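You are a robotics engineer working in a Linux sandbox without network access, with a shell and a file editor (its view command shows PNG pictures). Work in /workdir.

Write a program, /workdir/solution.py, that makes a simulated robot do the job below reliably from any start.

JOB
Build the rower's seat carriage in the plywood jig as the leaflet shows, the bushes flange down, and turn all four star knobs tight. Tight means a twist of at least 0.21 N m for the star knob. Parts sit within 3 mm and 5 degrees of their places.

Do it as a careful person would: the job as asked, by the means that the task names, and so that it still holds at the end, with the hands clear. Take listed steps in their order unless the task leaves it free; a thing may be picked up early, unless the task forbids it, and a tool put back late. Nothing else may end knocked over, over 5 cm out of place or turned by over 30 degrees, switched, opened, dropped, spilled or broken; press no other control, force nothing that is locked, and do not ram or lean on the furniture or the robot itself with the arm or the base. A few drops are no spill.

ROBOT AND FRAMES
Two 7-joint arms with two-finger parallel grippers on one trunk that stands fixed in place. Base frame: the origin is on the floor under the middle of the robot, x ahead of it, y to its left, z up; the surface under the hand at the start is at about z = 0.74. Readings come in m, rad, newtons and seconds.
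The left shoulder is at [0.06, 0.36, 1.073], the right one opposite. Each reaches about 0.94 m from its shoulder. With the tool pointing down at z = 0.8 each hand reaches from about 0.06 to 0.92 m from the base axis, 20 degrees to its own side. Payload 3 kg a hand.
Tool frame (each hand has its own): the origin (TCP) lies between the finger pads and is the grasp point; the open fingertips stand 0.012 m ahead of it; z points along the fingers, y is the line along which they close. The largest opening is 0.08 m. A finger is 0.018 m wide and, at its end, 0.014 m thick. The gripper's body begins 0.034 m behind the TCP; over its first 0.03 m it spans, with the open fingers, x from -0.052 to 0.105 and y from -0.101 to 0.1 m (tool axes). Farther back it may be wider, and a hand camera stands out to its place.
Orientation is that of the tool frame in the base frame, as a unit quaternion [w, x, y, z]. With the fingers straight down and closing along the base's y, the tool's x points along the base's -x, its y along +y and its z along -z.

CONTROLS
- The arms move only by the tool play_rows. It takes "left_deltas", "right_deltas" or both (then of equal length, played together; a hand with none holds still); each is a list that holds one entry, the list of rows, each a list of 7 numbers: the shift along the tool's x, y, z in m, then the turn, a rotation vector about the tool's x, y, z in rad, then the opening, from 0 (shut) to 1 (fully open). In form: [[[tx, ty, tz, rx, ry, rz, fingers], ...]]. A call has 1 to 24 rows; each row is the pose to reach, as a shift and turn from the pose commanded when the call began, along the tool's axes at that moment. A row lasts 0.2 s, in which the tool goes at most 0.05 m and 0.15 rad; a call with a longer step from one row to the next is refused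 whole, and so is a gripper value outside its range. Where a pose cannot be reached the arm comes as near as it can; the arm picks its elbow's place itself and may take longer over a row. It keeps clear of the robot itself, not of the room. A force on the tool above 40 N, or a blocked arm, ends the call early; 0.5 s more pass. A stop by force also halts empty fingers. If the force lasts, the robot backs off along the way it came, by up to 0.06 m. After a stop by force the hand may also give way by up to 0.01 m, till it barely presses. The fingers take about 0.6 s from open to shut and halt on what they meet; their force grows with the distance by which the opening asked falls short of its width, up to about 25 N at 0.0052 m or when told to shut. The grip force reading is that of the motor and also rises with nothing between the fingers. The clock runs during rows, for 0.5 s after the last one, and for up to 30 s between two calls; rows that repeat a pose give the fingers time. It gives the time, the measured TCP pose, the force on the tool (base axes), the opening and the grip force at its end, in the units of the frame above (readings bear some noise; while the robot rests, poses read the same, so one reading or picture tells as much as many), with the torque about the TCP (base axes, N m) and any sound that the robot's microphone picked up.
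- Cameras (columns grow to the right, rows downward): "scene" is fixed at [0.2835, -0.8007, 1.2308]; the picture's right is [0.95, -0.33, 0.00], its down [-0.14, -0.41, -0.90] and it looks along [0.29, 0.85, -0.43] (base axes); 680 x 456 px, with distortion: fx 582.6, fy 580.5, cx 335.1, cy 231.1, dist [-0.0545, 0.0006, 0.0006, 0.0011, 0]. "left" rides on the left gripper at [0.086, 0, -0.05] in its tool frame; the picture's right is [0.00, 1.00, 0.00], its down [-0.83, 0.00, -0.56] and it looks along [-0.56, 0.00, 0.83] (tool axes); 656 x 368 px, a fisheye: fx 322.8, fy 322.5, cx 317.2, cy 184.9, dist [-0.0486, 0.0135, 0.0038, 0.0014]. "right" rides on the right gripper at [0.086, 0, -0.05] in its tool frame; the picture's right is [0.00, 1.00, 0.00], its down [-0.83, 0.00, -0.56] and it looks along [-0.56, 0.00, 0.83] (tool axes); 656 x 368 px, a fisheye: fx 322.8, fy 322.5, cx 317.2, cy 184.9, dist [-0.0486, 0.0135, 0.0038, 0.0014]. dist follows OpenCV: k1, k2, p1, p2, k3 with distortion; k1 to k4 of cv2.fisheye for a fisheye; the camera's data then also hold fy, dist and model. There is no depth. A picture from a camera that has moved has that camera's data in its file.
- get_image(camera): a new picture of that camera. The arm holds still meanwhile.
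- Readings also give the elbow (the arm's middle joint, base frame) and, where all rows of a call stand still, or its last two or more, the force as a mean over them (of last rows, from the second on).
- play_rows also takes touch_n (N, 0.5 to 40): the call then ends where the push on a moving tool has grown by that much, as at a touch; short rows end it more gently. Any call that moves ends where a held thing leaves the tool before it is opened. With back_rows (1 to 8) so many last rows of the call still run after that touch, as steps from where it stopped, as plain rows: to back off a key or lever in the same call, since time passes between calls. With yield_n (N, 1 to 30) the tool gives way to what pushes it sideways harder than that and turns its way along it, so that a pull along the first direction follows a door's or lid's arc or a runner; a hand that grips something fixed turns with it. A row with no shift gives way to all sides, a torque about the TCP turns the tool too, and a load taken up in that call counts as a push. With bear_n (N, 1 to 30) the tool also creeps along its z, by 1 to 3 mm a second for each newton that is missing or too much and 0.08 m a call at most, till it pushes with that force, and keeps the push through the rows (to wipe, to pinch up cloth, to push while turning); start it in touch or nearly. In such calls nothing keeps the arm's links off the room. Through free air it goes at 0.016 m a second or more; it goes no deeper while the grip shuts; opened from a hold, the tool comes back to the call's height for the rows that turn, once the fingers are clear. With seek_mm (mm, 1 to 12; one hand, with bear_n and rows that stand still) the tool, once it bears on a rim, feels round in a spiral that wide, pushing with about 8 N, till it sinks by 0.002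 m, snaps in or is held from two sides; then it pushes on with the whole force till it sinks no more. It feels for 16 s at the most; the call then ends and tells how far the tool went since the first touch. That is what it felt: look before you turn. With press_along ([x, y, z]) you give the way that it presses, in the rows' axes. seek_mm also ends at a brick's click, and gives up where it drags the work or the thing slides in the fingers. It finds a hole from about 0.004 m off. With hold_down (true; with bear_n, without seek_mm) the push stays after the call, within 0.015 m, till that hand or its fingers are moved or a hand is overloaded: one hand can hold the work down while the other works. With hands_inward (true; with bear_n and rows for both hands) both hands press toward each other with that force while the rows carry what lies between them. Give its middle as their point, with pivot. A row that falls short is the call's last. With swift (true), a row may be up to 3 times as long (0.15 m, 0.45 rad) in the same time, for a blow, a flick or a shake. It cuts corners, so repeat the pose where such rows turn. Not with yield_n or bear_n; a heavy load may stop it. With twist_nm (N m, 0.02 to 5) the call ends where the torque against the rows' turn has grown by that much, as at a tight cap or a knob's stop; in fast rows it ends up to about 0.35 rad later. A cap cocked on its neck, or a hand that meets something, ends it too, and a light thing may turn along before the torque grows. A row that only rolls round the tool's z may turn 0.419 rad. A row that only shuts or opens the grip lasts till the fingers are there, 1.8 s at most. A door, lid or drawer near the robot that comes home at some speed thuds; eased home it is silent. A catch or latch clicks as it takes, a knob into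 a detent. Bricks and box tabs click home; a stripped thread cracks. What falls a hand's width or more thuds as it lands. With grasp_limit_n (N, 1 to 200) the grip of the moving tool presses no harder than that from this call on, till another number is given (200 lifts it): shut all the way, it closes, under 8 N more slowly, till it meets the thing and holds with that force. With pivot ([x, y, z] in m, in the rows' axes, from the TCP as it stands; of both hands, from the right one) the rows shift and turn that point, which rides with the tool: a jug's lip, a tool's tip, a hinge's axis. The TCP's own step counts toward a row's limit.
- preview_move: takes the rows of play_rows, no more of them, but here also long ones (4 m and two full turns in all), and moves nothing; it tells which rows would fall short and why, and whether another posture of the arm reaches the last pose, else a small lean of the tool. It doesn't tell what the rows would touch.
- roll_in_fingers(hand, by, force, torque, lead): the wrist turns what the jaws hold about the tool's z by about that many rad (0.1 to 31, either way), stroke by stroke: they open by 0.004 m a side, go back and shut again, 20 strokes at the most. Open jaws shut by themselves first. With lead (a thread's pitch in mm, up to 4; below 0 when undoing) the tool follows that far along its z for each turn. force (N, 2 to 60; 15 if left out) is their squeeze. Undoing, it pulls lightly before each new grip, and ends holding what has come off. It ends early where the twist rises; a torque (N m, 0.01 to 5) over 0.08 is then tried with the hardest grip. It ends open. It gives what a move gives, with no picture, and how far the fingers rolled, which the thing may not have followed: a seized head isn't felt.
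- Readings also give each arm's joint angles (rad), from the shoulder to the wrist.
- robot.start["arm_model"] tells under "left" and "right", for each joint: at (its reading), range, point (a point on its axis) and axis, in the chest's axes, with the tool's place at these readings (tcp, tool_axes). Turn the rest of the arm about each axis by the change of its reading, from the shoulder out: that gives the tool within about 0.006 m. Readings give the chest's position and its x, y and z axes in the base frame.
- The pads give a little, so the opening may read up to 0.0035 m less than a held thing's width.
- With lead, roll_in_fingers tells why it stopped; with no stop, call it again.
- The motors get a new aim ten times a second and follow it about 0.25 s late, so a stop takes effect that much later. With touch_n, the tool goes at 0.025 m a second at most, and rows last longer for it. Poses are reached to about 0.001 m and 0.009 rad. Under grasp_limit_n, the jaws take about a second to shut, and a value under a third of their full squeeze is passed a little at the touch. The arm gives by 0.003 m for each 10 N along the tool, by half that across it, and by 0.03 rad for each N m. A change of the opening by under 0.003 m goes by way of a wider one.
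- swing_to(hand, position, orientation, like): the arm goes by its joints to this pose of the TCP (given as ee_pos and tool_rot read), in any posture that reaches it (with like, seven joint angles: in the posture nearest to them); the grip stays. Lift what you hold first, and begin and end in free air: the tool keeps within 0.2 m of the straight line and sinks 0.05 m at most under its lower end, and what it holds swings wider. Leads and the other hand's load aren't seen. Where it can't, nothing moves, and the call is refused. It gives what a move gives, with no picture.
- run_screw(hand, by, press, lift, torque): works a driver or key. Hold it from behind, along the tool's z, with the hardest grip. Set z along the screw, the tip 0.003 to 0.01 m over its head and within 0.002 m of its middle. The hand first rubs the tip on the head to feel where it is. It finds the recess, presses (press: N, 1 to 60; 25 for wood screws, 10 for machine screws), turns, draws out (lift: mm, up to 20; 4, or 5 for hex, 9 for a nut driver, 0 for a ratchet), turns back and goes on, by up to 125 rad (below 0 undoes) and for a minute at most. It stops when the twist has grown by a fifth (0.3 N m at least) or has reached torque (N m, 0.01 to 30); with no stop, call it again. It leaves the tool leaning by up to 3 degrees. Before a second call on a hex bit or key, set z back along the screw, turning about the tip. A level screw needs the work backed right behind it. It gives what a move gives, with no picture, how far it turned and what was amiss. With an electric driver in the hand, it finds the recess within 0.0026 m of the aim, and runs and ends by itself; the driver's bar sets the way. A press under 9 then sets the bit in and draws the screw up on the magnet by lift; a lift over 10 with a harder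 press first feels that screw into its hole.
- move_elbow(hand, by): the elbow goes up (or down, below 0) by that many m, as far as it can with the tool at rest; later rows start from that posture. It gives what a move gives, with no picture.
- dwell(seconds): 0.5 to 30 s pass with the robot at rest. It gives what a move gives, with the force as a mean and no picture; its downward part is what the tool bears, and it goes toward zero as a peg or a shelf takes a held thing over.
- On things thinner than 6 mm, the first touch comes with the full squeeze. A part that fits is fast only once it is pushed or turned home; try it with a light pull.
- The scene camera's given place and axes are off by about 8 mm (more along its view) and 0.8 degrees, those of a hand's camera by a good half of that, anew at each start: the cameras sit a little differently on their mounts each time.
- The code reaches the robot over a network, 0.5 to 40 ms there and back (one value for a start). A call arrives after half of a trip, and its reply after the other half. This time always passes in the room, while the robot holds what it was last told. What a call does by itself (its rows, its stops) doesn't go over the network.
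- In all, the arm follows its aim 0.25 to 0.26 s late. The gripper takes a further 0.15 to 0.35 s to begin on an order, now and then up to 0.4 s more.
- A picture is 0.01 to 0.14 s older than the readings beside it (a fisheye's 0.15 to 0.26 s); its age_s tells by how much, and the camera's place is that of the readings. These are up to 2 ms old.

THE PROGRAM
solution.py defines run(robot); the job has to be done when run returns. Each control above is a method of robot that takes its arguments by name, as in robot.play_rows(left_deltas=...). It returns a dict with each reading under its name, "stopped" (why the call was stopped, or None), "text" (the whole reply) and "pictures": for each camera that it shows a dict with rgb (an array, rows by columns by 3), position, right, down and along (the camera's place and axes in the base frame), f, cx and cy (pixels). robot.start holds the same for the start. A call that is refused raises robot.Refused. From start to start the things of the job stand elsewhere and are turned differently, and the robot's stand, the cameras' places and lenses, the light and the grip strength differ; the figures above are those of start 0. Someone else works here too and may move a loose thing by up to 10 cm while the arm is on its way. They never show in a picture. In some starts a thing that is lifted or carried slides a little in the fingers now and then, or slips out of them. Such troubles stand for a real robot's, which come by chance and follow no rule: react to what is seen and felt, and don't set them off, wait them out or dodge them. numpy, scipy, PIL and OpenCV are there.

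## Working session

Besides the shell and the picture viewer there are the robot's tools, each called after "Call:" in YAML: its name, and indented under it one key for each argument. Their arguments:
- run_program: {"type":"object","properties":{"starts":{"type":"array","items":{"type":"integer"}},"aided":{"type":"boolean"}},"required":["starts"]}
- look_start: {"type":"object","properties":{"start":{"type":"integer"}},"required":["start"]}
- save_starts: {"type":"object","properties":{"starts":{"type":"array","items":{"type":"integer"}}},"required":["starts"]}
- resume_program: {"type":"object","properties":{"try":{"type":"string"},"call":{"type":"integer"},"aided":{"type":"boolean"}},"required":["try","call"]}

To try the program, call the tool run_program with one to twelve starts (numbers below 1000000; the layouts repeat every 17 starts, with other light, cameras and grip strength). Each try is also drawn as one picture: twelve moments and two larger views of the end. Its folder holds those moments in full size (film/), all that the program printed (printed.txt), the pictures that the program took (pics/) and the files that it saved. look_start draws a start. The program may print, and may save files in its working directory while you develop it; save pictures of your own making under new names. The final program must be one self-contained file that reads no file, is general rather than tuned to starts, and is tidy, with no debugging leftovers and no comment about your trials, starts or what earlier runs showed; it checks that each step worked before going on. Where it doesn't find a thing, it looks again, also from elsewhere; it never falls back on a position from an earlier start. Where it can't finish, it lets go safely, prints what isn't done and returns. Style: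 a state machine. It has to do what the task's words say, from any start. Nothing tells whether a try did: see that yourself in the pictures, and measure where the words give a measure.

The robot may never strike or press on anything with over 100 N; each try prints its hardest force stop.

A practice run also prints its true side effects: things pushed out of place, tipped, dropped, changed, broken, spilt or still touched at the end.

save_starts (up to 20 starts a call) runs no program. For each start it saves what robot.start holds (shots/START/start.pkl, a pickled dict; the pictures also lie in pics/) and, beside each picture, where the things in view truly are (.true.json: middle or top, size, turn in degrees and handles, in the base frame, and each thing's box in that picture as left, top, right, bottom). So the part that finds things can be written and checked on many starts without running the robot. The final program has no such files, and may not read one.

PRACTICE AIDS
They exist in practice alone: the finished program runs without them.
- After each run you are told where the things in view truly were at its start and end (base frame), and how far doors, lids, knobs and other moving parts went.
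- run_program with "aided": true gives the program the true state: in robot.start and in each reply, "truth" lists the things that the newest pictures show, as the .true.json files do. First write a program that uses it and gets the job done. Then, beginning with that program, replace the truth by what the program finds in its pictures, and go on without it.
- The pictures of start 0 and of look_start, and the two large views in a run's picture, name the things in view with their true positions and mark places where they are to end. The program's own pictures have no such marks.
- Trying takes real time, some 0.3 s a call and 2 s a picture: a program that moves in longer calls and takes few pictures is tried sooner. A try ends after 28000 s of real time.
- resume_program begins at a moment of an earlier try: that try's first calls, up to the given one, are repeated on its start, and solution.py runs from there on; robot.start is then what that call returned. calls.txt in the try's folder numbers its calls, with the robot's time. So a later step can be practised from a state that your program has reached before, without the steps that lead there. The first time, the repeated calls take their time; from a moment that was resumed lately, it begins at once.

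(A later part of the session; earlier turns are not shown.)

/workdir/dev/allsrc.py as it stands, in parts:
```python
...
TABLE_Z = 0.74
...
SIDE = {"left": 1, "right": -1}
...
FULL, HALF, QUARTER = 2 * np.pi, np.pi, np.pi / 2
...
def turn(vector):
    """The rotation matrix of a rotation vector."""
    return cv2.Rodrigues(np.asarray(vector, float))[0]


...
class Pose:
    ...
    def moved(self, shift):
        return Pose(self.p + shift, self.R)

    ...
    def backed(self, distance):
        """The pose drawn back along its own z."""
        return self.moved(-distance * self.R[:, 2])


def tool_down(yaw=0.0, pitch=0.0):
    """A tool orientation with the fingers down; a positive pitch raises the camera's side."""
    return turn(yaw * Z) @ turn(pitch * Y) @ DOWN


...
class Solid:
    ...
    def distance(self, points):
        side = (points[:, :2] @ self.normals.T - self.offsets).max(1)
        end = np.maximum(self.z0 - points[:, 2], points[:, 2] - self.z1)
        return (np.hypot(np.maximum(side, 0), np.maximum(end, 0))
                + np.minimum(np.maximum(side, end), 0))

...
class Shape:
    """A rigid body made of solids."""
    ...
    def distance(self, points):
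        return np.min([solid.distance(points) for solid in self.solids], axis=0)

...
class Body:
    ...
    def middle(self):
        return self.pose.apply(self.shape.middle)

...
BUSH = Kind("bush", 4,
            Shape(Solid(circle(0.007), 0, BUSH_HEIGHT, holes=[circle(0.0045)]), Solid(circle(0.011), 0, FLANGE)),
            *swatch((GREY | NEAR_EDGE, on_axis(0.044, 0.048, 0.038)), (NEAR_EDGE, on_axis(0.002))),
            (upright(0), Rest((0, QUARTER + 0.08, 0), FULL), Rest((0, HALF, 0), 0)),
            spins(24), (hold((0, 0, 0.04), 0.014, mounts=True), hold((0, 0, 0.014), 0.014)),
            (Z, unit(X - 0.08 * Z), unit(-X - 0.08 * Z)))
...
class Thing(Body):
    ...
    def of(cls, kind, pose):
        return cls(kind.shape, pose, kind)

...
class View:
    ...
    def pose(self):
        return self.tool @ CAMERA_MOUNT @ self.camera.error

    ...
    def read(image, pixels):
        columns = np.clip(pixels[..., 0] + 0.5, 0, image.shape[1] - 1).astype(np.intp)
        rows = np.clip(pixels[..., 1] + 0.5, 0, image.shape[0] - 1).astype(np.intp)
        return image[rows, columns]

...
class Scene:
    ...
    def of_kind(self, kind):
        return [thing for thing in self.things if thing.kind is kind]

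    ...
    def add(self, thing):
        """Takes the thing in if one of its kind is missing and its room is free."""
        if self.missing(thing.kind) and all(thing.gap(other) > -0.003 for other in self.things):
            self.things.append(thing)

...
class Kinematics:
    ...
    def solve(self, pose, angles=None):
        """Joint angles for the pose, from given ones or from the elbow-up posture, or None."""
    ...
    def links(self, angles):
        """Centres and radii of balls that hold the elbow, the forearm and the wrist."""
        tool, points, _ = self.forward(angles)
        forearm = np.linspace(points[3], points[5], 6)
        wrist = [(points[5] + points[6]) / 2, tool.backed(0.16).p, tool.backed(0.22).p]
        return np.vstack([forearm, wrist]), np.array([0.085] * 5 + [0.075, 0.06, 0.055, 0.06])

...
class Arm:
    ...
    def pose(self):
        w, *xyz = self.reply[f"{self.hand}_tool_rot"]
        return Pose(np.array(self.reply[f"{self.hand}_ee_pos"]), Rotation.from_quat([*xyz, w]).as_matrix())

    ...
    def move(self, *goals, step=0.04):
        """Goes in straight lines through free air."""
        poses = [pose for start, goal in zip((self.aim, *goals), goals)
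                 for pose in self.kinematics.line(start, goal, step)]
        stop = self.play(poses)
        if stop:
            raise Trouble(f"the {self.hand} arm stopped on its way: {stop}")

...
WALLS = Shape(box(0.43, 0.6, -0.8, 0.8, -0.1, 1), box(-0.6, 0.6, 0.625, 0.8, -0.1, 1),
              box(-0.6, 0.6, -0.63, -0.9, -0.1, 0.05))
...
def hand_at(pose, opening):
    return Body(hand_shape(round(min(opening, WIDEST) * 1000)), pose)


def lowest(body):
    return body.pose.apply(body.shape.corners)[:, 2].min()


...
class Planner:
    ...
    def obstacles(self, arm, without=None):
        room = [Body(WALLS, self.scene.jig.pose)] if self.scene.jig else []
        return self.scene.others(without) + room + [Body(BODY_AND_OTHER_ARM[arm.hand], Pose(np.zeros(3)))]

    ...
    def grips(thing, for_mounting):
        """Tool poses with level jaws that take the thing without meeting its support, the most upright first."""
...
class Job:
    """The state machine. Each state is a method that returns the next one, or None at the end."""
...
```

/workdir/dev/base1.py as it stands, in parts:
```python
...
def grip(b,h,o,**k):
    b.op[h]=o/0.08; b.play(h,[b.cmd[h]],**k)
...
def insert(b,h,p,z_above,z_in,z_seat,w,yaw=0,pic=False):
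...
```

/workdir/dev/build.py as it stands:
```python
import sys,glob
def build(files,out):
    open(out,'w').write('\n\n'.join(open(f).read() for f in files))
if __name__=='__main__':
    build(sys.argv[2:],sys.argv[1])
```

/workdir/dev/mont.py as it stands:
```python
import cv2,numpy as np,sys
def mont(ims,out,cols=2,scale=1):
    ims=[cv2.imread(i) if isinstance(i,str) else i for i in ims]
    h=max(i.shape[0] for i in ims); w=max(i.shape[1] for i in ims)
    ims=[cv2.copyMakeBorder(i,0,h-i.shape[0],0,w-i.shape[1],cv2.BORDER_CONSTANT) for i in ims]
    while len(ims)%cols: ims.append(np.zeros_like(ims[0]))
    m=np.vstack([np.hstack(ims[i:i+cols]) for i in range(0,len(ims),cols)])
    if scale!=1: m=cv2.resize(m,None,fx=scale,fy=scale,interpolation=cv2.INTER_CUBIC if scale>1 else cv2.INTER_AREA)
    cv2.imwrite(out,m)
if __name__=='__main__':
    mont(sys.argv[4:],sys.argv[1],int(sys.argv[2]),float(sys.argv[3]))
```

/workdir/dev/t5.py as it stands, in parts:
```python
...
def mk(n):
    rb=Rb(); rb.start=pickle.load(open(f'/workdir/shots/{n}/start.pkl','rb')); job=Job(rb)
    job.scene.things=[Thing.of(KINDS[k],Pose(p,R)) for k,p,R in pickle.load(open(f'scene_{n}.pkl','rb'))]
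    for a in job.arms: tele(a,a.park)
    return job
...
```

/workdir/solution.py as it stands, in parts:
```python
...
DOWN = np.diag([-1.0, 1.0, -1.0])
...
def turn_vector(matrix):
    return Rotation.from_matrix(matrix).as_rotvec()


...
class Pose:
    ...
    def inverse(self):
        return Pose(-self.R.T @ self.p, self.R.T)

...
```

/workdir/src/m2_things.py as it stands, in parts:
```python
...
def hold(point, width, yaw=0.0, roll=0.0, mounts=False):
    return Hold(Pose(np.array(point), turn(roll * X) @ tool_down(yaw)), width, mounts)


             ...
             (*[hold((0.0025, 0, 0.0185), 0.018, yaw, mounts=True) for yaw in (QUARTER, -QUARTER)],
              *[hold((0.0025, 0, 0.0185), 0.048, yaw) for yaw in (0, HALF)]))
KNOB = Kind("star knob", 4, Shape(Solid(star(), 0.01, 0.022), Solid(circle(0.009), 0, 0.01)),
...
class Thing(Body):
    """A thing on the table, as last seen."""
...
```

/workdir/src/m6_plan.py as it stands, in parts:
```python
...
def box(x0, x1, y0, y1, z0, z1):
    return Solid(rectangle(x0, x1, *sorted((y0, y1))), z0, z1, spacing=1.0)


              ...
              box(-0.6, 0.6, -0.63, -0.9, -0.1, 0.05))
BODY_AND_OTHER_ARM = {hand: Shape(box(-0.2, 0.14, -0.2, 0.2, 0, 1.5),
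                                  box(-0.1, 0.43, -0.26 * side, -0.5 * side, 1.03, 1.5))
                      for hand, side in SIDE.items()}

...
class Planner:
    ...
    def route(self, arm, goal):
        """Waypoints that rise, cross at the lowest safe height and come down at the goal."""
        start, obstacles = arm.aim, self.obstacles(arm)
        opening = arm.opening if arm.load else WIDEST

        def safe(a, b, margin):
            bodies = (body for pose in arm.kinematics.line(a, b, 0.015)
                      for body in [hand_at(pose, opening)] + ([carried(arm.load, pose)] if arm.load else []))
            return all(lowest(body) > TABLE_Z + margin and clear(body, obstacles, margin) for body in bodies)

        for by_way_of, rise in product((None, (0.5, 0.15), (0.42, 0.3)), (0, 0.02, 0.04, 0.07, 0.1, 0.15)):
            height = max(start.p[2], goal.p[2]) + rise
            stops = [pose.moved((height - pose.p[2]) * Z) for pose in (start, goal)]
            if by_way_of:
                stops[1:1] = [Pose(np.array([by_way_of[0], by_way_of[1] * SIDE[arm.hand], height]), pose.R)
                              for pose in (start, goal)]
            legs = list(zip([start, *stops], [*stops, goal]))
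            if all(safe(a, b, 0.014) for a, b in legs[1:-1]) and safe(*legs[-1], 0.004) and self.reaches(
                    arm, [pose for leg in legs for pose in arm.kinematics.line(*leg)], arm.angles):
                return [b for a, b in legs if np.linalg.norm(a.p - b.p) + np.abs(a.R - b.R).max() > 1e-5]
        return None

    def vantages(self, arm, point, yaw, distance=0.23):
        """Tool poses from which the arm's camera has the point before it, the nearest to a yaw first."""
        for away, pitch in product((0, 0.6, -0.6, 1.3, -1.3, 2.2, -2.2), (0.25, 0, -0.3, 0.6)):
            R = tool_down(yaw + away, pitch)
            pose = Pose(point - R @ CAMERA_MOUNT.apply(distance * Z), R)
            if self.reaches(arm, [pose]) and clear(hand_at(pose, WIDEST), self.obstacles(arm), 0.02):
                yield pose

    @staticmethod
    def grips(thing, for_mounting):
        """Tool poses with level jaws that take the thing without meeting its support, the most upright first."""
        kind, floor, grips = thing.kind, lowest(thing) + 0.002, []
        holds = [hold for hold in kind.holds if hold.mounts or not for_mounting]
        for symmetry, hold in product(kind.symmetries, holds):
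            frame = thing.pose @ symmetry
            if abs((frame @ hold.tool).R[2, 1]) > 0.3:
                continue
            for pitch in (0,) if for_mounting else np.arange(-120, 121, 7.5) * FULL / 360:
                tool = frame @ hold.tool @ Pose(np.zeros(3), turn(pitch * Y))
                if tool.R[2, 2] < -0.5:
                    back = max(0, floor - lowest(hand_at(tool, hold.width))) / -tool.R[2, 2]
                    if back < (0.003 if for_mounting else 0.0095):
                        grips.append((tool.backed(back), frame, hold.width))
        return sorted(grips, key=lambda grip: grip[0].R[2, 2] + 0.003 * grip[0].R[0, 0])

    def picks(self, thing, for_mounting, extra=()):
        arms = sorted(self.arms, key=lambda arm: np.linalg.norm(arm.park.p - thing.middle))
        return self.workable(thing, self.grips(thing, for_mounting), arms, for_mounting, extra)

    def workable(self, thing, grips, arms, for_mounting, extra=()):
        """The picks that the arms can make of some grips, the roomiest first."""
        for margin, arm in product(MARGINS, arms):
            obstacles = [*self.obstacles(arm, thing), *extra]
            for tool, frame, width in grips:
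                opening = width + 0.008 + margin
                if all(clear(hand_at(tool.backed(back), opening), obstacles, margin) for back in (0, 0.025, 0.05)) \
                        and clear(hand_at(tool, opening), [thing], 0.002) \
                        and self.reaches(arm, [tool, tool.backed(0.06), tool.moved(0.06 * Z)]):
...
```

```bash
cd /workdir; cat dev/util.py dev/t3.py; cat dev/o1.txt dev/o2.txt | head -150
```

```text
import os; os.environ["OMP_NUM_THREADS"]="1"; os.environ["OPENBLAS_NUM_THREADS"]="1"
import sys,pickle,glob,time,os,importlib,numpy as np,cv2
sys.path.insert(0,'/workdir/dev')
from mont import mont
np.set_printoptions(precision=4,suppress=True,linewidth=170)
src=''.join(open(f).read()+'\n\n' for f in sorted(glob.glob('/workdir/src/m*.py')))
exec(compile(src,'allsrc','exec'))
open('/workdir/dev/allsrc.py','w').write(src)
def loadviews(run):
    L=pickle.load(open(glob.glob(f'/workdir/runs/{run}/log.pkl')[-1],'rb')); cams={h:Camera() for h in HANDS}; vs=[]
    for d in L:
        if d['cam']=='scene': continue
        v=View(d,cams[d['cam']],np.array(d['tool'][0]),d.get('opening',0.08)); v.d=d; v.name=d['name']; vs.append(v)
    return vs,cams
def truth(vs):
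    T={}
    for v in vs:
        for t in v.d.get('truth') or []: T[(t['name'],tuple(t['centre']))]=t
    return list(T.values())
def overlay(v,bodies,scale=2,at=None,half=60,gain=1.0):
    im=np.clip(v.d['rgb'][...,::-1]*float(gain),0,255).astype(np.uint8); o=np.zeros(2)
    if at is not None:
        c=v.project(at).round().astype(int); o=c-half
        im=cv2.getRectSubPix(im,(2*half+1,2*half+1),tuple(map(float,c)))
    im=cv2.resize(im,None,fx=scale,fy=scale,interpolation=cv2.INTER_CUBIC)
    for b in bodies:
        ol=v.outline(b,[x for x in bodies if x is not b])
        if ol is None: continue
        for p in (ol.pixels-o+0.5)*scale-0.5: cv2.circle(im,tuple((p*16).astype(int)),12 if scale<3 else 18,(0,255,0),-1,cv2.LINE_AA,4)
    return im
def mosaic(vs,z=0.74,x=(0.2,1.15),y=(-0.75,0.8),res=0.0012):
    Xg,Yg=np.meshgrid(np.arange(x[1],x[0],-res),np.arange(y[1],y[0],-res),indexing='ij'); P=np.stack([Xg,Yg,np.full_like(Xg,z)],-1)
    best=np.full(Xg.shape,1e9); out=np.zeros((*Xg.shape,3),np.float32)
    for v in vs:
        uv=v.project(P).astype(np.float32); d=np.linalg.norm(P-v.pose.p,axis=-1)+10*~v.read(v.usable,uv)
        im=cv2.remap(v.colour,uv[...,0],uv[...,1],cv2.INTER_LINEAR); m=(d<best)&(d<5); out[m]=im[m]; best[m]=d[m]
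    return np.clip(out*128,0,255).astype(np.uint8)[...,::-1].copy()
KN={'flanged bush':BUSH,'large roller':LARGE_ROLLER,'small roller':SMALL_ROLLER,'seat block':BLOCK,'cover plate':COVER,'star knob':KNOB,'peg board':PEG_BOARD,'plate rest':PLATE_REST,'leaflet':LEAFLET,'axle plate':JIG}
def calibrated(run):
    vs,cams=loadviews(run); T=truth(vs)
    J=[np.array(t['centre']) for t in T if t['name']=='axle plate'][0]
    jig=Thing.of(JIG,Pose(J*[1,1,0]+[0,0,0.74]))
    for h in HANDS:
        cv=[v for v in vs if v.name=='cal' and v.camera is cams[h]]
        if cv: fit(jig,cv,[0.01,0.01,0.001,1e-4,1e-4,0.05],reaches=(14,10,6,4,3,2,2,1.5,1.5),camera=cams[h])
    return vs,cams,T,jig
def true_thing(t):
    k=KN[t['name']]; yaw=np.radians(t['yaw'])+(0 if k in(KNOB,) else np.pi/2)
    if k is LEAFLET: yaw=np.radians(t['yaw'])+np.pi/2
    c=np.array(t['centre']); P=k.resting(k.rests[0],yaw,c*[1,1,0]+[0,0,t['foot_top_z'][0] if k is not JIG else 0.74])
    th=Thing.of(k,P); th.pose=P.moved((c-th.middle)*[1,1,0]); return th
def TRACE(*a): print(*a)
cv2.setNumThreads(1)
from util import *
for run in sys.argv[1:]:
    vs,cams,T,jig=calibrated(run); sc=Scene(); sc.things=[jig]; t=time.time()
    sc.update([v for v in vs if v.name=='survey'],jig.pose.p+[0.015,0,0],0.36,0.555)
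    pickle.dump([(x.kind.name,x.pose.p,x.pose.R) for x in sc.things],open('scene_%s.pkl'%run.split('start')[1],'wb'))
    tt=time.time()-t
    out=[]
    for t in T:
        if t['name']=='axle plate': continue
        c=np.array(t['centre']); f=sorted(sc.of_kind(KN[t['name']]),key=lambda x:np.linalg.norm(x.middle-c))
        if not f: out.append(t['name']+' MISSING'); continue
        e=(f[0].middle-c)*1000; tl=np.degrees(np.arccos(min(1,f[0].pose.R[2,2]))) if t['name']!='leaflet' else 0
        bad=np.abs(e).max()>(1.5 if t['name']!='leaflet' else 8) or abs(tl-t['tilt'])>2.5
        out.append(f"{t['name'].split()[-1][:4]} {f[0].score:.2f}"+(f" BAD{e.round(1)} tilt {tl:.0f}/{t['tilt']}" if bad else ''))
    print(run[4:],round(tt),'; '.join(o for o in out if 'BAD' in o or 'MISS' in o or float(o.split()[-1])<0.6),flush=True)
0 55s [rescue star knob left m5 [0.67 0.22] tilt 0->0 at [0.58 0.24] up 1.0 4s] buL buL buL NOROUTE:hover NOROUTE:put [bush left m12 [0.45 0.04] tilt 22->23 at [0.42 0.28] up 1.0 21s] NOROUTE:mount buL NOROUTE:park laR laR smR NOROUTE:vantage smR NOROUTE:park NOROUTE:vantage seL* NOROUTE:park NOROUTE:vantage via:mount coR NOROUTE:park stL stL stL [star knob left m12 [0.89 0.38] tilt 15->15 at [0.46 0.16] up 1.0 5s] NOROUTE:vantage NOROUTE:hover NOROUTE:mount stL
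1 91s buL buL buL [bush left m12 [0.65 0.47] tilt 0->0 at [ 0.62 -0.08] up 1.0 18s] NOROUTE:park NOROUTE:vantage buR NOROUTE:park laL NOROUTE:mount laR NOROUTE:hover [small roller right m12 [ 0.42 -0.02] tilt 30->30 at [ 0.5  -0.16] up 1.0 17s] NOROUTE:hover NOROUTE:mount smR NOROUTE:park novantage NOROUTE:hover NOROUTE:put [small roller left m12 [0.39 0.04] tilt 30->30 at [ 0.5  -0.16] up 1.0 28s] NOROUTE:park NOROUTE:vantage NOROUTE:hover NOROUTE:mount smR NOROUTE:park seL NOROUTE:park coR NOROUTE:park stL5 stL stL [star knob left m12 [0.78 0.27] tilt 0->0 at [ 0.54 -0.16] up 1.0 3s] NOROUTE:park via:hover NOROUTE:mount stR
2 13s buL buL buL buL NOROUTE:hover NOROUTE:mount laL laR smR NOROUTE:vantage NOROUTE:mount smR NOROUTE:park seL STUCK cover plate
3 33s buL buL NOROUTE:hover buL buL* NOROUTE:park laR NOROUTE:hover NOROUTE:put [large roller right m12 [ 0.48 -0.12] tilt 15->15 at [ 0.5 -0.2] up 1.0 10s] NOROUTE:mount laR smR smR [seat block right m5 [ 0.8  -0.05] tilt 15->15 at [ 0.58 -0.2 ] up 1.0 3s] seR STUCK cover plate
8 76s buL buL buL buL* NOROUTE:park laR NOROUTE:park laL smR NOROUTE:vantage NOROUTE:hover NOROUTE:put [small roller right m12 [ 0.46 -0.1 ] tilt 15->15 at [ 0.5  -0.16] up 1.0 19s] NOROUTE:hover NOROUTE:mount smR NOROUTE:park seL coR NOROUTE:park stL stL NOROUTE:vantage [star knob right m2 [ 0.82 -0.06] tilt 30->30 at [ 0.5  -0.08] up 1.0 8s] NOROUTE:park NOROUTE:vantage NOROUTE:hover NOROUTE:mount stL via:put [star knob left m12 [0.91 0.5 ] tilt 30->30 at [0.5  0.08] up 1.0 9s] NOROUTE:park NOROUTE:vantage NOROUTE:hover NOROUTE:mount stR
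/workdir/dev/t5.py:41: RuntimeWarning: invalid value encountered in arccos
  out.append(f"[{'rescue ' if res else ''}{k.name} {a.hand} m{mg} {p.thing.middle[:2].round(2)} tilt {np.degrees(np.arccos(-p.tool.R[2,2])):.0f}->{np.degrees(np.arccos(-tool.R[2,2])):.0f} at {th.middle[:2].round(2)} up {th.pose.R[2,2]:.1f} {time.time()-t:.0f}s]")
```

```bash
cd /workdir/dev; cat > t6.py <<'E'
from t5 import *
job=mk(0)
a=job.arms[0]; K=a.kinematics
print(K.points, K.axes, K.zero, K.low,K.high)
def why(a,P,q=None):
    q=a.kinematics.solve(P,q)
    if q is None: return 'ik'
    c,r=a.kinematics.links(q)
    if (c[:,2]-r).min()<TABLE_Z+0.01: return 'table'
    for b in job.planner.obstacles(a):
        if b.shape.radius>0.1 and (b.distance(c)-r).min()<0.005: return f'{getattr(getattr(b,"kind",None),"name",None) or ("wall" if b.shape is WALLS else "body")[:4]}{(b.distance(c)-r).argmin()}'
    return '.'
for z in (0.8,0.9,1.05):
    print(z)
    for x in np.arange(0.95,0.3,-0.05):
        print(f'{x:.2f}',' '.join(f'{why(a,Pose(np.array([x,y,z]),tool_down(0)))[:6]:6}' for y in np.arange(0.6,-0.31,-0.1)))
q=K.solve(a.park); print(q,K.links(q))
E
python3 t6.py
```

```text
[[0.0599 0.3602 1.0729]
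 [0.0599 0.3602 1.0729]
 [0.0571 0.3602 1.3889]
 [0.1396 0.359  1.3896]
 [0.5035 0.3531 1.2418]
 [0.5035 0.3531 1.2418]
 [0.5915 0.3516 1.1348]] [[ 0.      0.     -1.    ]
 [ 0.0179  0.9998  0.    ]
 [ 0.0087 -0.0002 -1.    ]
 [ 0.0161  0.9999  0.    ]
 [-0.8266  0.0134  0.5626]
 [ 0.0161  0.9999  0.    ]
 [-0.0001 -0.      1.    ]] [ 0.0183 -0.0087 -0.0019  2.1771  0.      0.9732  0.0169] [-2.7823 -1.6479 -2.7823  0.6    -2.7823 -0.496  -3.5677] [2.7823 1.6479 2.7823 2.9569 2.7823 3.0441 1.9969]
0.8
0.95 ik     ik     ik     ik     ik     ik     ik     ik     ik     ik    
0.90 ik     ik     ik     ik     ik     ik     ik     ik     ik     ik    
0.85 ik     .      .      .      ik     ik     ik     ik     ik     ik    
0.80 .      .      .      .      .      .      ik     ik     ik     ik    
0.75 .      .      .      .      .      .      .      ik     ik     ik    
0.70 .      .      .      .      .      .      .      .      ik     ik    
0.65 .      .      .      .      .      .      .      .      ik     ik    
0.60 .      .      .      .      .      .      .      .      .      ik    
0.55 .      .      .      .      .      .      .      .      .      ik    
0.50 .      .      .      .      .      .      .      .      .      body5 
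0.45 .      .      .      .      .      body0  body0  body0  body0  body8 
0.40 .      .      .      .      body1  body0  body0  body0  body0  body8 
0.35 .      .      ik     ik     body2  body1  body0  body0  body0  body8 
0.9
0.95 ik     ik     ik     ik     ik     ik     ik     ik     ik     ik    
0.90 ik     ik     ik     ik     ik     ik     ik     ik     ik     ik    
0.85 ik     .      .      .      ik     ik     ik     ik     ik     ik    
0.80 .      .      .      .      .      .      ik     ik     ik     ik    
0.75 .      .      .      .      .      .      .      ik     ik     ik    
0.70 .      .      .      .      .      .      .      .      ik     ik    
0.65 .      .      .      .      .      .      .      .      ik     ik    
0.60 .      .      .      .      .      .      .      .      .      ik    
0.55 .      .      .      .      .      body0  body0  .      .      ik    
0.50 .      .      .      .      .      body1  body0  body0  body0  body5 
0.45 .      .      .      .      .      body1  body0  body0  body0  body6 
0.40 .      .      .      .      body3  body2  body1  body0  body0  body8 
0.35 .      ik     ik     ik     body4  body2  body1  body0  body0  body8 
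1.05
0.95 ik     ik     ik     ik     ik     ik     ik     ik     ik     ik    
0.90 ik     ik     ik     ik     ik     ik     ik     ik     ik     ik    
0.85 ik     ik     ik     ik     ik     ik     ik     ik     ik     ik    
0.80 .      .      .      .      .      ik     ik     ik     ik     ik    
0.75 .      .      .      .      .      .      .      ik     ik     ik    
0.70 .      .      .      .      .      .      .      ik     ik     ik    
0.65 .      .      .      .      .      body0  .      .      ik     ik    
0.60 .      .      .      .      .      .      body0  .      .      ik    
0.55 .      .      .      .      .      body1  body0  body0  .      ik    
0.50 .      .      .      .      .      .      body1  body0  body0  ik    
0.45 .      .      .      .      .      body2  body1  body0  body0  body6 
0.40 .      .      .      .      .      body3  body2  body1  body0  body8 
0.35 .      .      .      .      body4  body3  body2  body1  body0  body8 
[ 0.001  -0.7991 -0.      2.827   0.0001  1.1137  0.0006] (array([[-0.1091,  0.3603,  1.3524],
       [-0.0329,  0.3603,  1.3333],
       [ 0.0433,  0.3602,  1.3142],
       [ 0.1195,  0.3602,  1.2951],
       [ 0.1957,  0.3601,  1.2761],
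       [ 0.2719,  0.3601,  1.257 ],
       [ 0.316 ,  0.36  ,  1.2035],
       [ 0.3599,  0.36  ,  1.21  ],
       [ 0.3599,  0.36  ,  1.27  ]]), array([0.085, 0.085, 0.085, 0.085, 0.085, 0.075, 0.06 , 0.055, 0.06 ]))
```

```bash
cd /workdir; cat > dev/x_prev.py <<'E'
def run(robot):
    job=Job(robot); L,R=job.arms
    R.move(R.park); L.move(L.park)
    L.move(Pose(np.array([0.55,0.25,0.95]),DOWN))
    shown=set()
    for yaw in (0,-1.5):
      for z in (0.78,0.9,1.0):
        print('yaw',yaw,'z',z)
        for x in (0.55,0.5,0.45,0.4,0.35):
            o=[]
            for y in (0.3,0.2,0.1,0,-0.1,-0.2,-0.3):
                g=Pose(np.array([x,y,z]),tool_down(yaw)); s=L.aim.inverse()@g
                r=robot.preview_move(left_deltas=[[np.r_[s.p,turn_vector(s.R),1].tolist()]])
                t=r['text']; key=''.join(c for c in t if not c.isdigit())[:60]
                if key not in shown: shown.add(key); print('   >>',(x,y,z),t[:500].replace('\n',' | '))
                o.append(str(sorted(shown).index(key)) if 0 else key[:14])
            print(x,o)
E
python3 dev/build.py solution.py src/m*.py dev/x_prev.py
```

```text
(no output)
```

Call:
run_program:
  starts: [0]

```text
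start 0: the program ran to its end; ended at 12 s after 213 calls; force stops 0; side effects: none; picture: runs/010_start0/film.png
truly, at the start (base frame, m): flanged bush middle [0.817, 0.137, 0.766], turned -84.0 degrees; large roller middle [0.721, -0.137, 0.764], turned -103.0 degrees; flanged bush middle [0.823, 0.236, 0.766], turned -45.0 degrees; large roller middle [0.697, -0.369, 0.764], turned -116.0 degrees; flanged bush middle [0.622, 0.321, 0.766], turned -81.0 degrees; small roller middle [0.507, -0.319, 0.764], turned 84.0 degrees; flanged bush middle [0.454, 0.038, 0.766], turned -142.0 degrees; small roller middle [0.625, -0.282, 0.764], turned 167.0 degrees; seat block middle [0.457, 0.194, 0.766], turned 17.0 degrees; cover plate middle [0.542, -0.161, 0.751], turned -8.0 degrees; star knob middle [0.672, 0.222, 0.76], turned 9.0 degrees; star knob middle [0.886, 0.384, 0.751], turned -174.0 degrees; star knob middle [0.672, 0.539, 0.751], turned 143.0 degrees; star knob middle [0.506, 0.336, 0.751], turned -163.0 degrees; peg board middle [0.72, 0.345, 0.752], turned -90.0 degrees; plate rest middle [0.745, -0.23, 0.746], turned -90.0 degrees
truly, at the end (base frame, m): flanged bush middle [0.817, 0.137, 0.766], turned -84.0 degrees; large roller middle [0.721, -0.137, 0.764], turned -103.0 degrees; flanged bush middle [0.823, 0.236, 0.766], turned -45.0 degrees; large roller middle [0.697, -0.369, 0.764], turned -116.0 degrees; flanged bush middle [0.622, 0.321, 0.766], turned -81.0 degrees; small roller middle [0.507, -0.319, 0.764], turned 84.0 degrees; flanged bush middle [0.454, 0.038, 0.766], turned -142.0 degrees; small roller middle [0.625, -0.282, 0.764], turned 167.0 degrees; seat block middle [0.457, 0.194, 0.766], turned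 17.0 degrees; cover plate middle [0.542, -0.161, 0.751], turned -8.0 degrees; star knob middle [0.672, 0.222, 0.76], turned 9.0 degrees; star knob middle [0.886, 0.384, 0.751], turned -174.0 degrees; star knob middle [0.672, 0.539, 0.751], turned 143.0 degrees; star knob middle [0.506, 0.336, 0.751], turned -163.0 degrees; peg board middle [0.72, 0.345, 0.752], turned -90.0 degrees; axle plate middle [0.657, 0.05, 0.789], turned -90.0 degrees
y row is i', 'every row is i', 'every row is i', 'every row is i', 'left hand woul']
0.45 ['every row is i', 'every row is i', 'every row is i', 'every row is i', 'every row is i', 'every row is i', 'left hand woul']
0.4 ['every row is i', 'every row is i', 'every row is i', 'every row is i', 'every row is i', 'every row is i', 'left hand woul']
0.35 ['every row is i', 'every row is i', 'every row is i', 'every row is i', 'every row is i', 'every row is i', 'left hand woul']
yaw -1.5 z 0.78
0.55 ['every row is i', 'every row is i', 'every row is i', 'every row is i', 'every row is i', 'every row is i', 'left hand woul']
0.5 ['every row is i', 'every row is i', 'every row is i', 'every row is i', 'every row is i', 'every row is i', 'every row is i']
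0.45 ['every row is i', 'every row is i', 'every row is i', 'every row is i', 'every row is i', 'every row is i', 'every row is i']
0.4 ['every row is i', 'every row is i', 'every row is i', 'every row is i', 'every row is i', 'every row is i', 'left hand woul']
0.35 ['every row is i', 'every row is i', 'every row is i', 'every row is i', 'every row is i', 'every row is i', 'left hand woul']
yaw -1.5 z 0.9
0.55 ['every row is i', 'every row is i', 'every row is i', 'every row is i', 'every row is i', 'every row is i', 'left hand woul']
0.5 ['every row is i', 'every row is i', 'every row is i', 'every row is i', 'every row is i', 'every row is i', 'left hand woul']
0.45 ['every row is i', 'every row is i', 'every row is i', 'every row is i', 'every row is i', 'every row is i', 'left hand woul']
0.4 ['every row is i', 'every row is i', 'every row is i', 'every row is i', 'every row is i', 'every row is i', 'left hand woul']
0.35 ['every row is i', 'every row is i', 'every row is i', 'every row is i', 'every row is i', 'every row is i', 'left hand woul']
yaw -1.5 z 1.0
0.55 ['every row is i', 'every row is i', 'every row is i', 'every row is i', 'every row is i', 'every row is i', 'left hand woul']
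0.5 ['every row is i', 'every row is i', 'every row is i', 'every row is i', 'every row is i', 'every row is i', 'left hand woul']
0.45 ['every row is i', 'every row is i', 'every row is i', 'every row is i', 'every row is i', 'every row is i', 'left hand woul']
0.4 ['every row is i', 'every row is i', 'every row is i', 'every row is i', 'every row is i', 'every row is i', 'left hand woul']
0.35 ['every row is i', 'every row is i', 'every row is i', 'every row is i', 'every row is i', 'every row is i', 'left hand woul']
```

```bash
cd /workdir; grep '>>' runs/010_start0/printed.txt; grep -c 'left hand' runs/010_start0/printed.txt; sed 's/every row is i/./g; s/left hand woul/X/g' runs/010_start0/printed.txt | grep -v '>>' | tr -d "',[]" | paste - - - - - - 
```

```text
   >> (0.55, 0.3, 0.78) every row is in reach
   >> (0.55, -0.3, 0.78) left hand would fall short: row 1 (row 1: the arm is stretched; short by 0.025 m and 0.0 rad; no clear posture reaches the last pose from here; it does with the tool turned by [-0.367, -0.367, 0.0] rad about the base axes)
   >> (0.4, -0.3, 0.78) left hand would fall short: row 1 (row 1: the arm would meet the other arm; short by 0.02 m and 0.0 rad; no clear posture reaches the last pose from here; it does with the tool turned by [-0.262, 0.0, 0.0] rad about the base axes)
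28
yaw 0 z 0.78	0.55 . . . . . . X	0.5 . . . . . . .	0.45 . . . . . . .	0.4 . . . . . . X	0.35 . . . . . . X
yaw 0 z 0.9	0.55 . . . . . . X	0.5 . . . . . . X	0.45 . . . . . . X	0.4 . . . . . . X	0.35 . . . . . . X
yaw 0 z 1.0	0.55 . . . . . . X	0.5 . . . . . . X	0.45 . . . . . . X	0.4 . . . . . . X	0.35 . . . . . . X
yaw -1.5 z 0.78	0.55 . . . . . . X	0.5 . . . . . . .	0.45 . . . . . . .	0.4 . . . . . . X	0.35 . . . . . . X
yaw -1.5 z 0.9	0.55 . . . . . . X	0.5 . . . . . . X	0.45 . . . . . . X	0.4 . . . . . . X	0.35 . . . . . . X
yaw -1.5 z 1.0	0.55 . . . . . . X	0.5 . . . . . . X	0.45 . . . . . . X	0.4 . . . . . . X	0.35 . . . . . . X
```

View /workdir/start0/pics/000_scene.png

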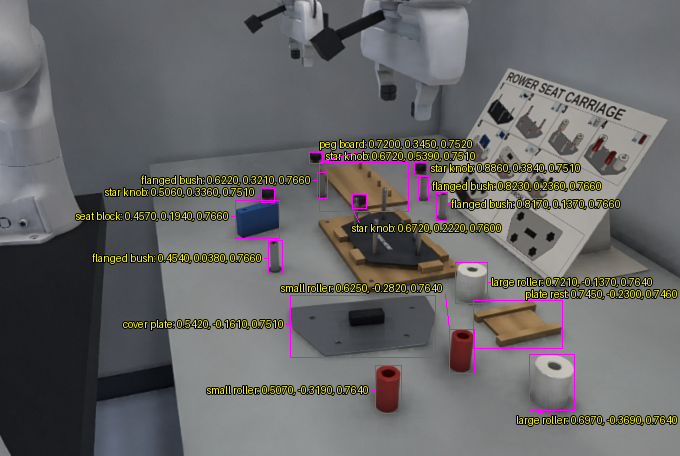

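```bash
cd /workdir; python3 - <<'E'
import re
p='src/m6_plan.py'; s=open(p).read()
s=s.replace('''BODY_AND_OTHER_ARM = {hand: Shape(box(-0.2, 0.14, -0.2, 0.2, 0, 1.5),
                                  box(-0.1, 0.43, -0.26 * side, -0.5 * side, 1.03, 1.5))
                      for hand, side in SIDE.items()}''','''OTHER_ARM = {hand: Shape(box(-0.1, 0.46, -0.27 * side, -0.5 * side, 1.03, 1.5)) for hand, side in SIDE.items()}''')
s=s.replace('BODY_AND_OTHER_ARM','OTHER_ARM')
open(p,'w').write(s)
p='src/m2_things.py'; s=open(p).read()
s=s.replace('''              *[hold((0.0025, 0, 0.0185), 0.048, yaw) for yaw in (0, HALF)]))''','''              *[hold((0.0025, 0, 0.0215), 0.018, yaw) for yaw in (QUARTER, -QUARTER)],
              *[hold((0.0025, 0, 0.0215), 0.048, yaw) for yaw in (0, HALF)]))''')
open(p,'w').write(s)
p='dev/t5.py'; s=open(p).read()
s=s.replace("np.arccos(-p.tool.R[2,2])","np.arccos(min(1,-p.tool.R[2,2]))").replace("np.arccos(-tool.R[2,2])","np.arccos(min(1,-tool.R[2,2]))")
open(p,'w').write(s)
E
cd dev; (timeout 550 python3 t5.py 0 1 2 3 4 5 6 7 > o1.txt 2>&1 &) ; timeout 550 python3 t5.py 8 9 10 11 12 13 15 16 > o2.txt 2>&1; sleep 5; cat o1.txt o2.txt
```

```text
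0 12s [rescue star knob left m5 [0.67 0.22] tilt 0->0 at [ 0.42 -0.04] up 1.0 4s] buL buL buL buL laR laR smR smR seL coR stR stL stL [star knob left m12 [0.89 0.38] tilt 15->15 at [ 0.46 -0.  ] up 1.0 4s] stR
1 6s buL buL buL buL laL laR smR smL seL coR stL5 stL stL stL*
2 14s buL buL buL buL laR laR smR smR seL NOROUTE:vantage [cover plate right m12 [ 0.89 -0.34] tilt 12->15 at [ 0.46 -0.  ] up 1.0 5s] coL stL2 stL [star knob left m5 [0.7  0.18] tilt 30->30 at [ 0.46 -0.  ] up 1.0 2s] stR STUCK star knob
3 17s buL buL NOROUTE:hover buL buL* laR laR smR smR [seat block right m5 [ 0.8  -0.05] tilt 15->15 at [ 0.46 -0.  ] up 1.0 2s] seR [cover plate right m12 [ 0.86 -0.31] tilt 7->15 at [ 0.46 -0.  ] up 1.0 2s] coR stL stL stL5 stL
4 8s buL buL buL buL laL NOROUTE:vantage laR smR smR seL coR stL stL stL [star knob left m5 [0.77 0.16] tilt 23->23 at [ 0.42 -0.  ] up 1.0 3s] stR
5 5s buL buL buL [star knob left m5 [0.65 0.33] tilt 0->0 at [0.42 0.24] up 1.0 3s] STUCK bush
6 15s [rescue star knob right m5 [ 0.73 -0.1 ] tilt 8->8 at [0.42 0.12] up 1.0 3s] [rescue star knob right m12 [ 0.73 -0.04] tilt 15->15 at [0.5  0.24] up 1.0 2s] NOROUTE:park buL buR buL buL via:park laR laR smR smR seL coR* stL stL stL NOROUTE:park [star knob right m12 [ 0.78 -0.03] tilt 22->23 at [ 0.42 -0.  ] up 1.0 4s] stR
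7 50s buL buL [rescue star knob right m12 [ 0.58 -0.04] tilt 8->8 at [ 0.5  -0.08] up 1.0 2s] buL [bush left m12 [0.65 0.4 ] tilt 3->3 at [0.42 0.16] up -0.1 2s] [bush left m12 [0.42 0.16] tilt 3->3 at [0.46 0.2 ] up -0.1 2s] [bush left m12 [0.46 0.2 ] tilt 3->3 at [0.42 0.12] up -0.1 2s] [bush left m12 [0.42 0.12] tilt 3->3 at [0.46 0.16] up -0.1 2s] [bush left m12 [0.46 0.16] tilt 3->3 at [0.42 0.24] up -0.1 1s] [bush left m12 [0.42 0.24] tilt 3->3 at [0.42 0.16] up -0.1 2s] [bush left m12 [0.42 0.16] tilt 3->3 at [0.46 0.2 ] up -0.1 2s] [bush left m12 [0.46 0.2 ] tilt 3->3 at [0.42 0.12] up -0.1 2s] [bush left m12 [0.42 0.12] tilt 3->3 at [0.46 0.16] up -0.1 2s] [bush left m12 [0.46 0.16] tilt 3->3 at [0.42 0.24] up -0.1 1s] [bush left m12 [0.42 0.24] tilt 3->3 at [0.42 0.16] up -0.1 2s] [bush left m12 [0.42 0.16] tilt 3->3 at [0.46 0.2 ] up -0.1 2s] [bush left m12 [0.46 0.2 ] tilt 3->3 at [0.42 0.12] up -0.1 2s] [bush left m12 [0.42 0.12] tilt 3->3 at [0.46 0.16] up -0.1 2s] [bush left m12 [0.46 0.16] tilt 3->3 at [0.42 0.24] up -0.1 2s] [bush left m12 [0.42 0.24] tilt 3->3 at [0.42 0.16] up -0.1 2s] [bush left m12 [0.42 0.16] tilt 3->3 at [0.46 0.2 ] up -0.1 2s] [bush left m12 [0.46 0.2 ] tilt 3->3 at [0.42 0.12] up -0.1 2s] [bush left m12 [0.42 0.12] tilt 3->3 at [0.46 0.16] up -0.1 1s] [bush left m12 [0.46 0.16] tilt 3->3 at [0.42 0.24] up -0.1 1s] [bush left m12 [0.42 0.24] tilt 3->3 at [0.42 0.16] up -0.1 2s] [bush left m12 [0.42 0.16] tilt 3->3 at [0.46 0.2 ] up -0.1 2s] [bush left m12 [0.46 0.2 ] tilt 4->4 at [0.42 0.12] up -0.1 2s] [bush left m12 [0.42 0.12] tilt 20->74 at [0.46 0.16] up 1.1 2s] NOROUTE:hover buR laR
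8 29s buL buL buL buL* laR laL smR smR NOROUTE:park seL coR NOROUTE:park stL stL NOROUTE:vantage [star knob right m2 [ 0.82 -0.06] tilt 30->30 at [ 0.5 -0. ] up 1.0 6s] stR [star knob left m12 [0.91 0.5 ] tilt 30->30 at [ 0.5 -0. ] up 1.0 4s] stR
9 8s [rescue star knob left m12 [0.74 0.07] tilt 0->0 at [ 0.42 -0.  ] up 1.0 4s] buL buL buL buL laR laR smR smR seL coR stR stL5 stL5 stL
10 11s [rescue star knob left m5 [0.79 0.08] tilt 0->0 at [0.42 0.08] up 1.0 3s] buL buL buL buL laR laR smR smR seL coR stL stL stL stL*
11 11s NOROUTE:hover [rescue star knob right m12 [ 0.49 -0.04] tilt 30->30 at [ 0.42 -0.04] up 1.0 5s] buL buL buL buL laR laR smR smR seL coR stR stL stL5 stL*
12 15s NOROUTE:vantage [rescue star knob right m5 [ 0.73 -0.01] tilt 7->8 at [ 0.58 -0.16] up 1.0 4s] buL5 [rescue star knob left m2 [0.73 0.16] tilt 15->15 at [0.42 0.04] up 1.0 2s] buL buL buL laR laR smR smR seL [cover plate right m12 [ 0.76 -0.26] tilt 3->8 at [ 0.74 -0.16] up 1.0 3s] coR stL stL5 stR stL
13 4s buL buL buL buL laL laR smR smR seL coR stL stL5 stL stL
15 11s buL buL buL buL laR laR smR smR seL* coR stL5 stL stL [star knob left m12 [0.91 0.27] tilt 30->30 at [ 0.42 -0.  ] up 1.0 3s] NOROUTE:park stR
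16 52s buL buL [bush left m12 [0.89 0.21] tilt 15->15 at [ 0.5 -0. ] up 1.0 7s] buR [bush left m12 [0.66 0.41] tilt 2->3 at [ 0.5 -0. ] up -0.1 2s] [bush right m12 [ 0.5 -0. ] tilt 3->3 at [ 0.42 -0.2 ] up -0.1 2s] [bush right m12 [ 0.42 -0.2 ] tilt 3->3 at [ 0.5 -0. ] up -0.1 2s] [bush right m12 [ 0.5 -0. ] tilt 3->3 at [ 0.42 -0.2 ] up -0.1 2s] [bush right m12 [ 0.42 -0.2 ] tilt 3->3 at [ 0.5 -0. ] up -0.1 2s] [bush right m12 [ 0.5 -0. ] tilt 3->3 at [ 0.42 -0.2 ] up -0.1 1s] [bush right m12 [ 0.42 -0.2 ] tilt 3->3 at [ 0.5 -0. ] up -0.1 2s] [bush right m12 [ 0.5 -0. ] tilt 3->3 at [ 0.42 -0.2 ] up -0.1 1s] [bush right m12 [ 0.42 -0.2 ] tilt 3->3 at [ 0.5 -0. ] up -0.1 2s] [bush right m12 [ 0.5 -0. ] tilt 3->3 at [ 0.42 -0.2 ] up -0.1 1s] [bush right m12 [ 0.42 -0.2 ] tilt 3->3 at [ 0.5 -0. ] up -0.1 2s] [bush right m12 [ 0.5 -0. ] tilt 3->3 at [ 0.42 -0.2 ] up -0.1 1s] [bush right m12 [ 0.42 -0.2 ] tilt 3->3 at [ 0.5 -0. ] up -0.1 2s] [bush right m12 [ 0.5 -0. ] tilt 3->3 at [ 0.42 -0.2 ] up -0.1 1s] [bush right m12 [ 0.42 -0.2 ] tilt 3->3 at [ 0.5 -0. ] up -0.1 2s] [bush right m12 [ 0.5 -0. ] tilt 3->3 at [ 0.42 -0.2 ] up -0.1 2s] [bush right m12 [ 0.42 -0.2 ] tilt 3->3 at [ 0.5 -0. ] up -0.1 2s] [bush right m12 [ 0.5 -0. ] tilt 3->3 at [ 0.42 -0.2 ] up -0.1 2s] [bush right m12 [ 0.42 -0.2 ] tilt 3->3 at [ 0.5 -0. ] up -0.1 2s] [bush right m12 [ 0.5 -0. ] tilt 3->3 at [ 0.42 -0.2 ] up -0.1 2s] [bush right m12 [ 0.42 -0.2 ] tilt 3->3 at [ 0.5 -0. ] up -0.1 2s] [bush right m12 [ 0.5 -0. ] tilt 2->1 at [ 0.42 -0.2 ] up -0.1 2s] [bush right m12 [ 0.42 -0.2 ] tilt 0->0 at [ 0.5 -0. ] up -0.1 2s] [bush right m12 [ 0.5 -0. ] tilt 0->0 at [ 0.42 -0.2 ] up -0.1 1s] [bush right m12 [ 0.42 -0.2 ] tilt 12->74 at [ 0.42 -0.28] up 1.2 2s] buR
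```

```bash
cd /workdir/dev; cat > t7.py <<'E'
from t5 import *
job=mk(7); pl=job.planner
b=[t for t in job.scene.of_kind(BUSH) if t.pose.R[2,2]<0.5][0]
print(b.pose.p,b.pose.R[:,2],lowest(b))
gs=pl.grips(b,False); print(len(gs))
for tool,frame,w in gs:
    load=Thing.of(BUSH,tool.inverse()@frame); st=load.pose.inverse()
    lo=lowest(hand_at(st,w+0.014))
    if lo>0: print(f'tilt {np.degrees(np.arccos(-tool.R[2,2])):.0f} roll {np.degrees(tool.R[2,1]):.0f} put {np.degrees(np.arccos(-st.R[2,2])):.0f} lo {lo:.4f} tcp {st.p}')
E
python3 t7.py; python3 - <<'E'
import sys; sys.path.insert(0,'/workdir/dev')
from t5 import *
import os; os.chdir('/workdir/dev')
for n in (5,2):
    job=mk(n)
    for t in job.scene.things: print(n,t.kind.name,t.middle.round(3),t.pose.R[:,2].round(2), np.degrees(np.arctan2(t.pose.R[1,0],t.pose.R[0,0])).round())
E
```

```text
[0.6752 0.396  0.7511] [-0.9961  0.0382 -0.0799] 0.7400000445299818
29
tilt 20 roll -0 put 75 lo 0.0009 tcp [ 0.0086 -0.      0.0423]
5 jig [0.608 0.1   0.783] [-0. -0.  1.] 0.0
5 leaflet [0.921 0.101 0.873] [-0.04 -1.    0.  ] -2.0
5 peg board [0.67  0.395 0.752] [0. 0. 1.] 0.0
5 cover plate [ 0.674 -0.278  0.759] [ 0.01 -0.1   0.99] 46.0
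5 seat block [0.533 0.35  0.766] [-0. -0.  1.] 58.0
5 small roller [ 0.42  -0.085  0.764] [-0.  0.  1.] 1.0
5 small roller [0.737 0.02  0.764] [-0.  0.  1.] -0.0
5 large roller [0.415 0.104 0.764] [-0. -0.  1.] -1.0
5 large roller [ 0.496 -0.083  0.764] [-0. -0.  1.] 1.0
5 star knob [0.646 0.33  0.76 ] [-0. -0.  1.] 12.0
5 star knob [0.53  0.44  0.751] [-0. -0.  1.] 11.0
5 star knob [0.786 0.375 0.751] [-0.  0.  1.] 16.0
5 bush [0.698 0.567 0.766] [-0.  0.  1.] 0.0
5 bush [0.744 0.146 0.766] [0. 0. 1.] 1.0
5 bush [0.784 0.214 0.766] [-0. -0.  1.] 1.0
5 star knob [0.661 0.254 0.753] [0.23 0.66 0.72] 179.0
5 bush [0.711 0.235 0.748] [ 0.02 -1.   -0.08] 96.0
2 jig [0.657 0.    0.782] [-0. -0.  1.] -0.0
2 leaflet [0.971 0.092 0.873] [ 0.02 -1.    0.  ] 1.0
2 peg board [0.695 0.283 0.752] [ 0. -0.  1.] -4.0
2 cover plate [ 0.889 -0.34   0.759] [ 0.05 -0.1   0.99] 170.0
2 seat block [0.583 0.268 0.765] [-0. -0.  1.] 15.0
2 small roller [ 0.505 -0.218  0.764] [-0. -0.  1.] 2.0
2 small roller [ 0.589 -0.236  0.764] [-0.  0.  1.] -2.0
2 large roller [ 0.72  -0.462  0.764] [-0.  0.  1.] 1.0
2 large roller [ 0.501 -0.122  0.764] [-0. -0.  1.] -1.0
2 star knob [0.807 0.24  0.751] [-0. -0.  1.] 47.0
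2 star knob [ 0.791 -0.008  0.751] [0. 0. 1.] 52.0
2 star knob [0.805 0.173 0.751] [-0. -0.  1.] 11.0
2 star knob [0.7   0.182 0.76 ] [-0.  0.  1.] 48.0
2 bush [0.718 0.473 0.766] [-0. -0.  1.] 1.0
2 bush [0.815 0.416 0.766] [-0. -0.  1.] 1.0
2 bush [0.777 0.082 0.766] [-0.  0.  1.] 1.0
2 bush [0.717 0.266 0.775] [-0. -0.  1.] 1.0
```

```bash
cd /workdir; python3 - <<'E'
p='src/m6_plan.py'; s=open(p).read()
a=s.index("        for by_way_of, rise in product("); b=s.index("            legs = list(zip(")
s=s[:a]+'''        for by_way_of, rise in product((None, (0.55, 0.2), (0.45, 0.3)), (0, 0.09, 0.12, 0.15, 0.18, 0.22, 0.27)):
            stops = [pose.moved(max(0, TABLE_Z + rise - pose.p[2]) * Z) for pose in (start, goal)]
            if by_way_of:
                via = np.array([by_way_of[0], by_way_of[1] * SIDE[arm.hand], TABLE_Z + max(rise, 0.2)])
                stops[1:1] = [Pose(via, pose.R) for pose in (start, goal)]
'''+s[b:]
a=s.index("    @staticmethod\n    def grips("); b=s.index("    def picks(")
s=s[:a]+'''    @staticmethod
    def grips(thing, for_mounting):
        """Grips with level jaws that don't meet the thing's support, the deepest and most upright first."""
        kind, floor, grips = thing.kind, lowest(thing) + 0.002, []
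        holds = [hold for hold in kind.holds if hold.mounts or not for_mounting]
        pitches, backs = ((0,), (0,)) if for_mounting else (np.radians(np.arange(-120, 121, 7.5)), (0, 0.004, 0.007))
        for symmetry, hold in product(kind.symmetries, holds):
            frame = thing.pose @ symmetry
            if abs((frame @ hold.tool).R[2, 1]) > (0.14 if len(kind.symmetries) > 12 else 0.3):
                continue
            for pitch in pitches:
                tool = frame @ hold.tool @ Pose(np.zeros(3), turn(pitch * Y))
                if tool.R[2, 2] < -0.2:
                    least = max(0, floor - lowest(hand_at(tool, hold.width))) / -tool.R[2, 2]
                    for back in {max(least, back) for back in backs}:
                        if back < (0.003 if for_mounting else 0.0105):
                            cost = tool.R[2, 2] + 0.003 * tool.R[0, 0] + 20 * back
                            grips.append(Grip(tool.backed(back), Thing.of(kind, tool.backed(back).inverse() @ frame),
                                              hold.width, cost))
        return sorted(grips, key=lambda grip: grip.cost)

'''+s[b:]
open(p,'w').write(s)
E
grep -n "pick\.\(tool\|load\|width\|opening\|for_mounting\)" src/m7_job.py | wc -l
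```

```text
9
```

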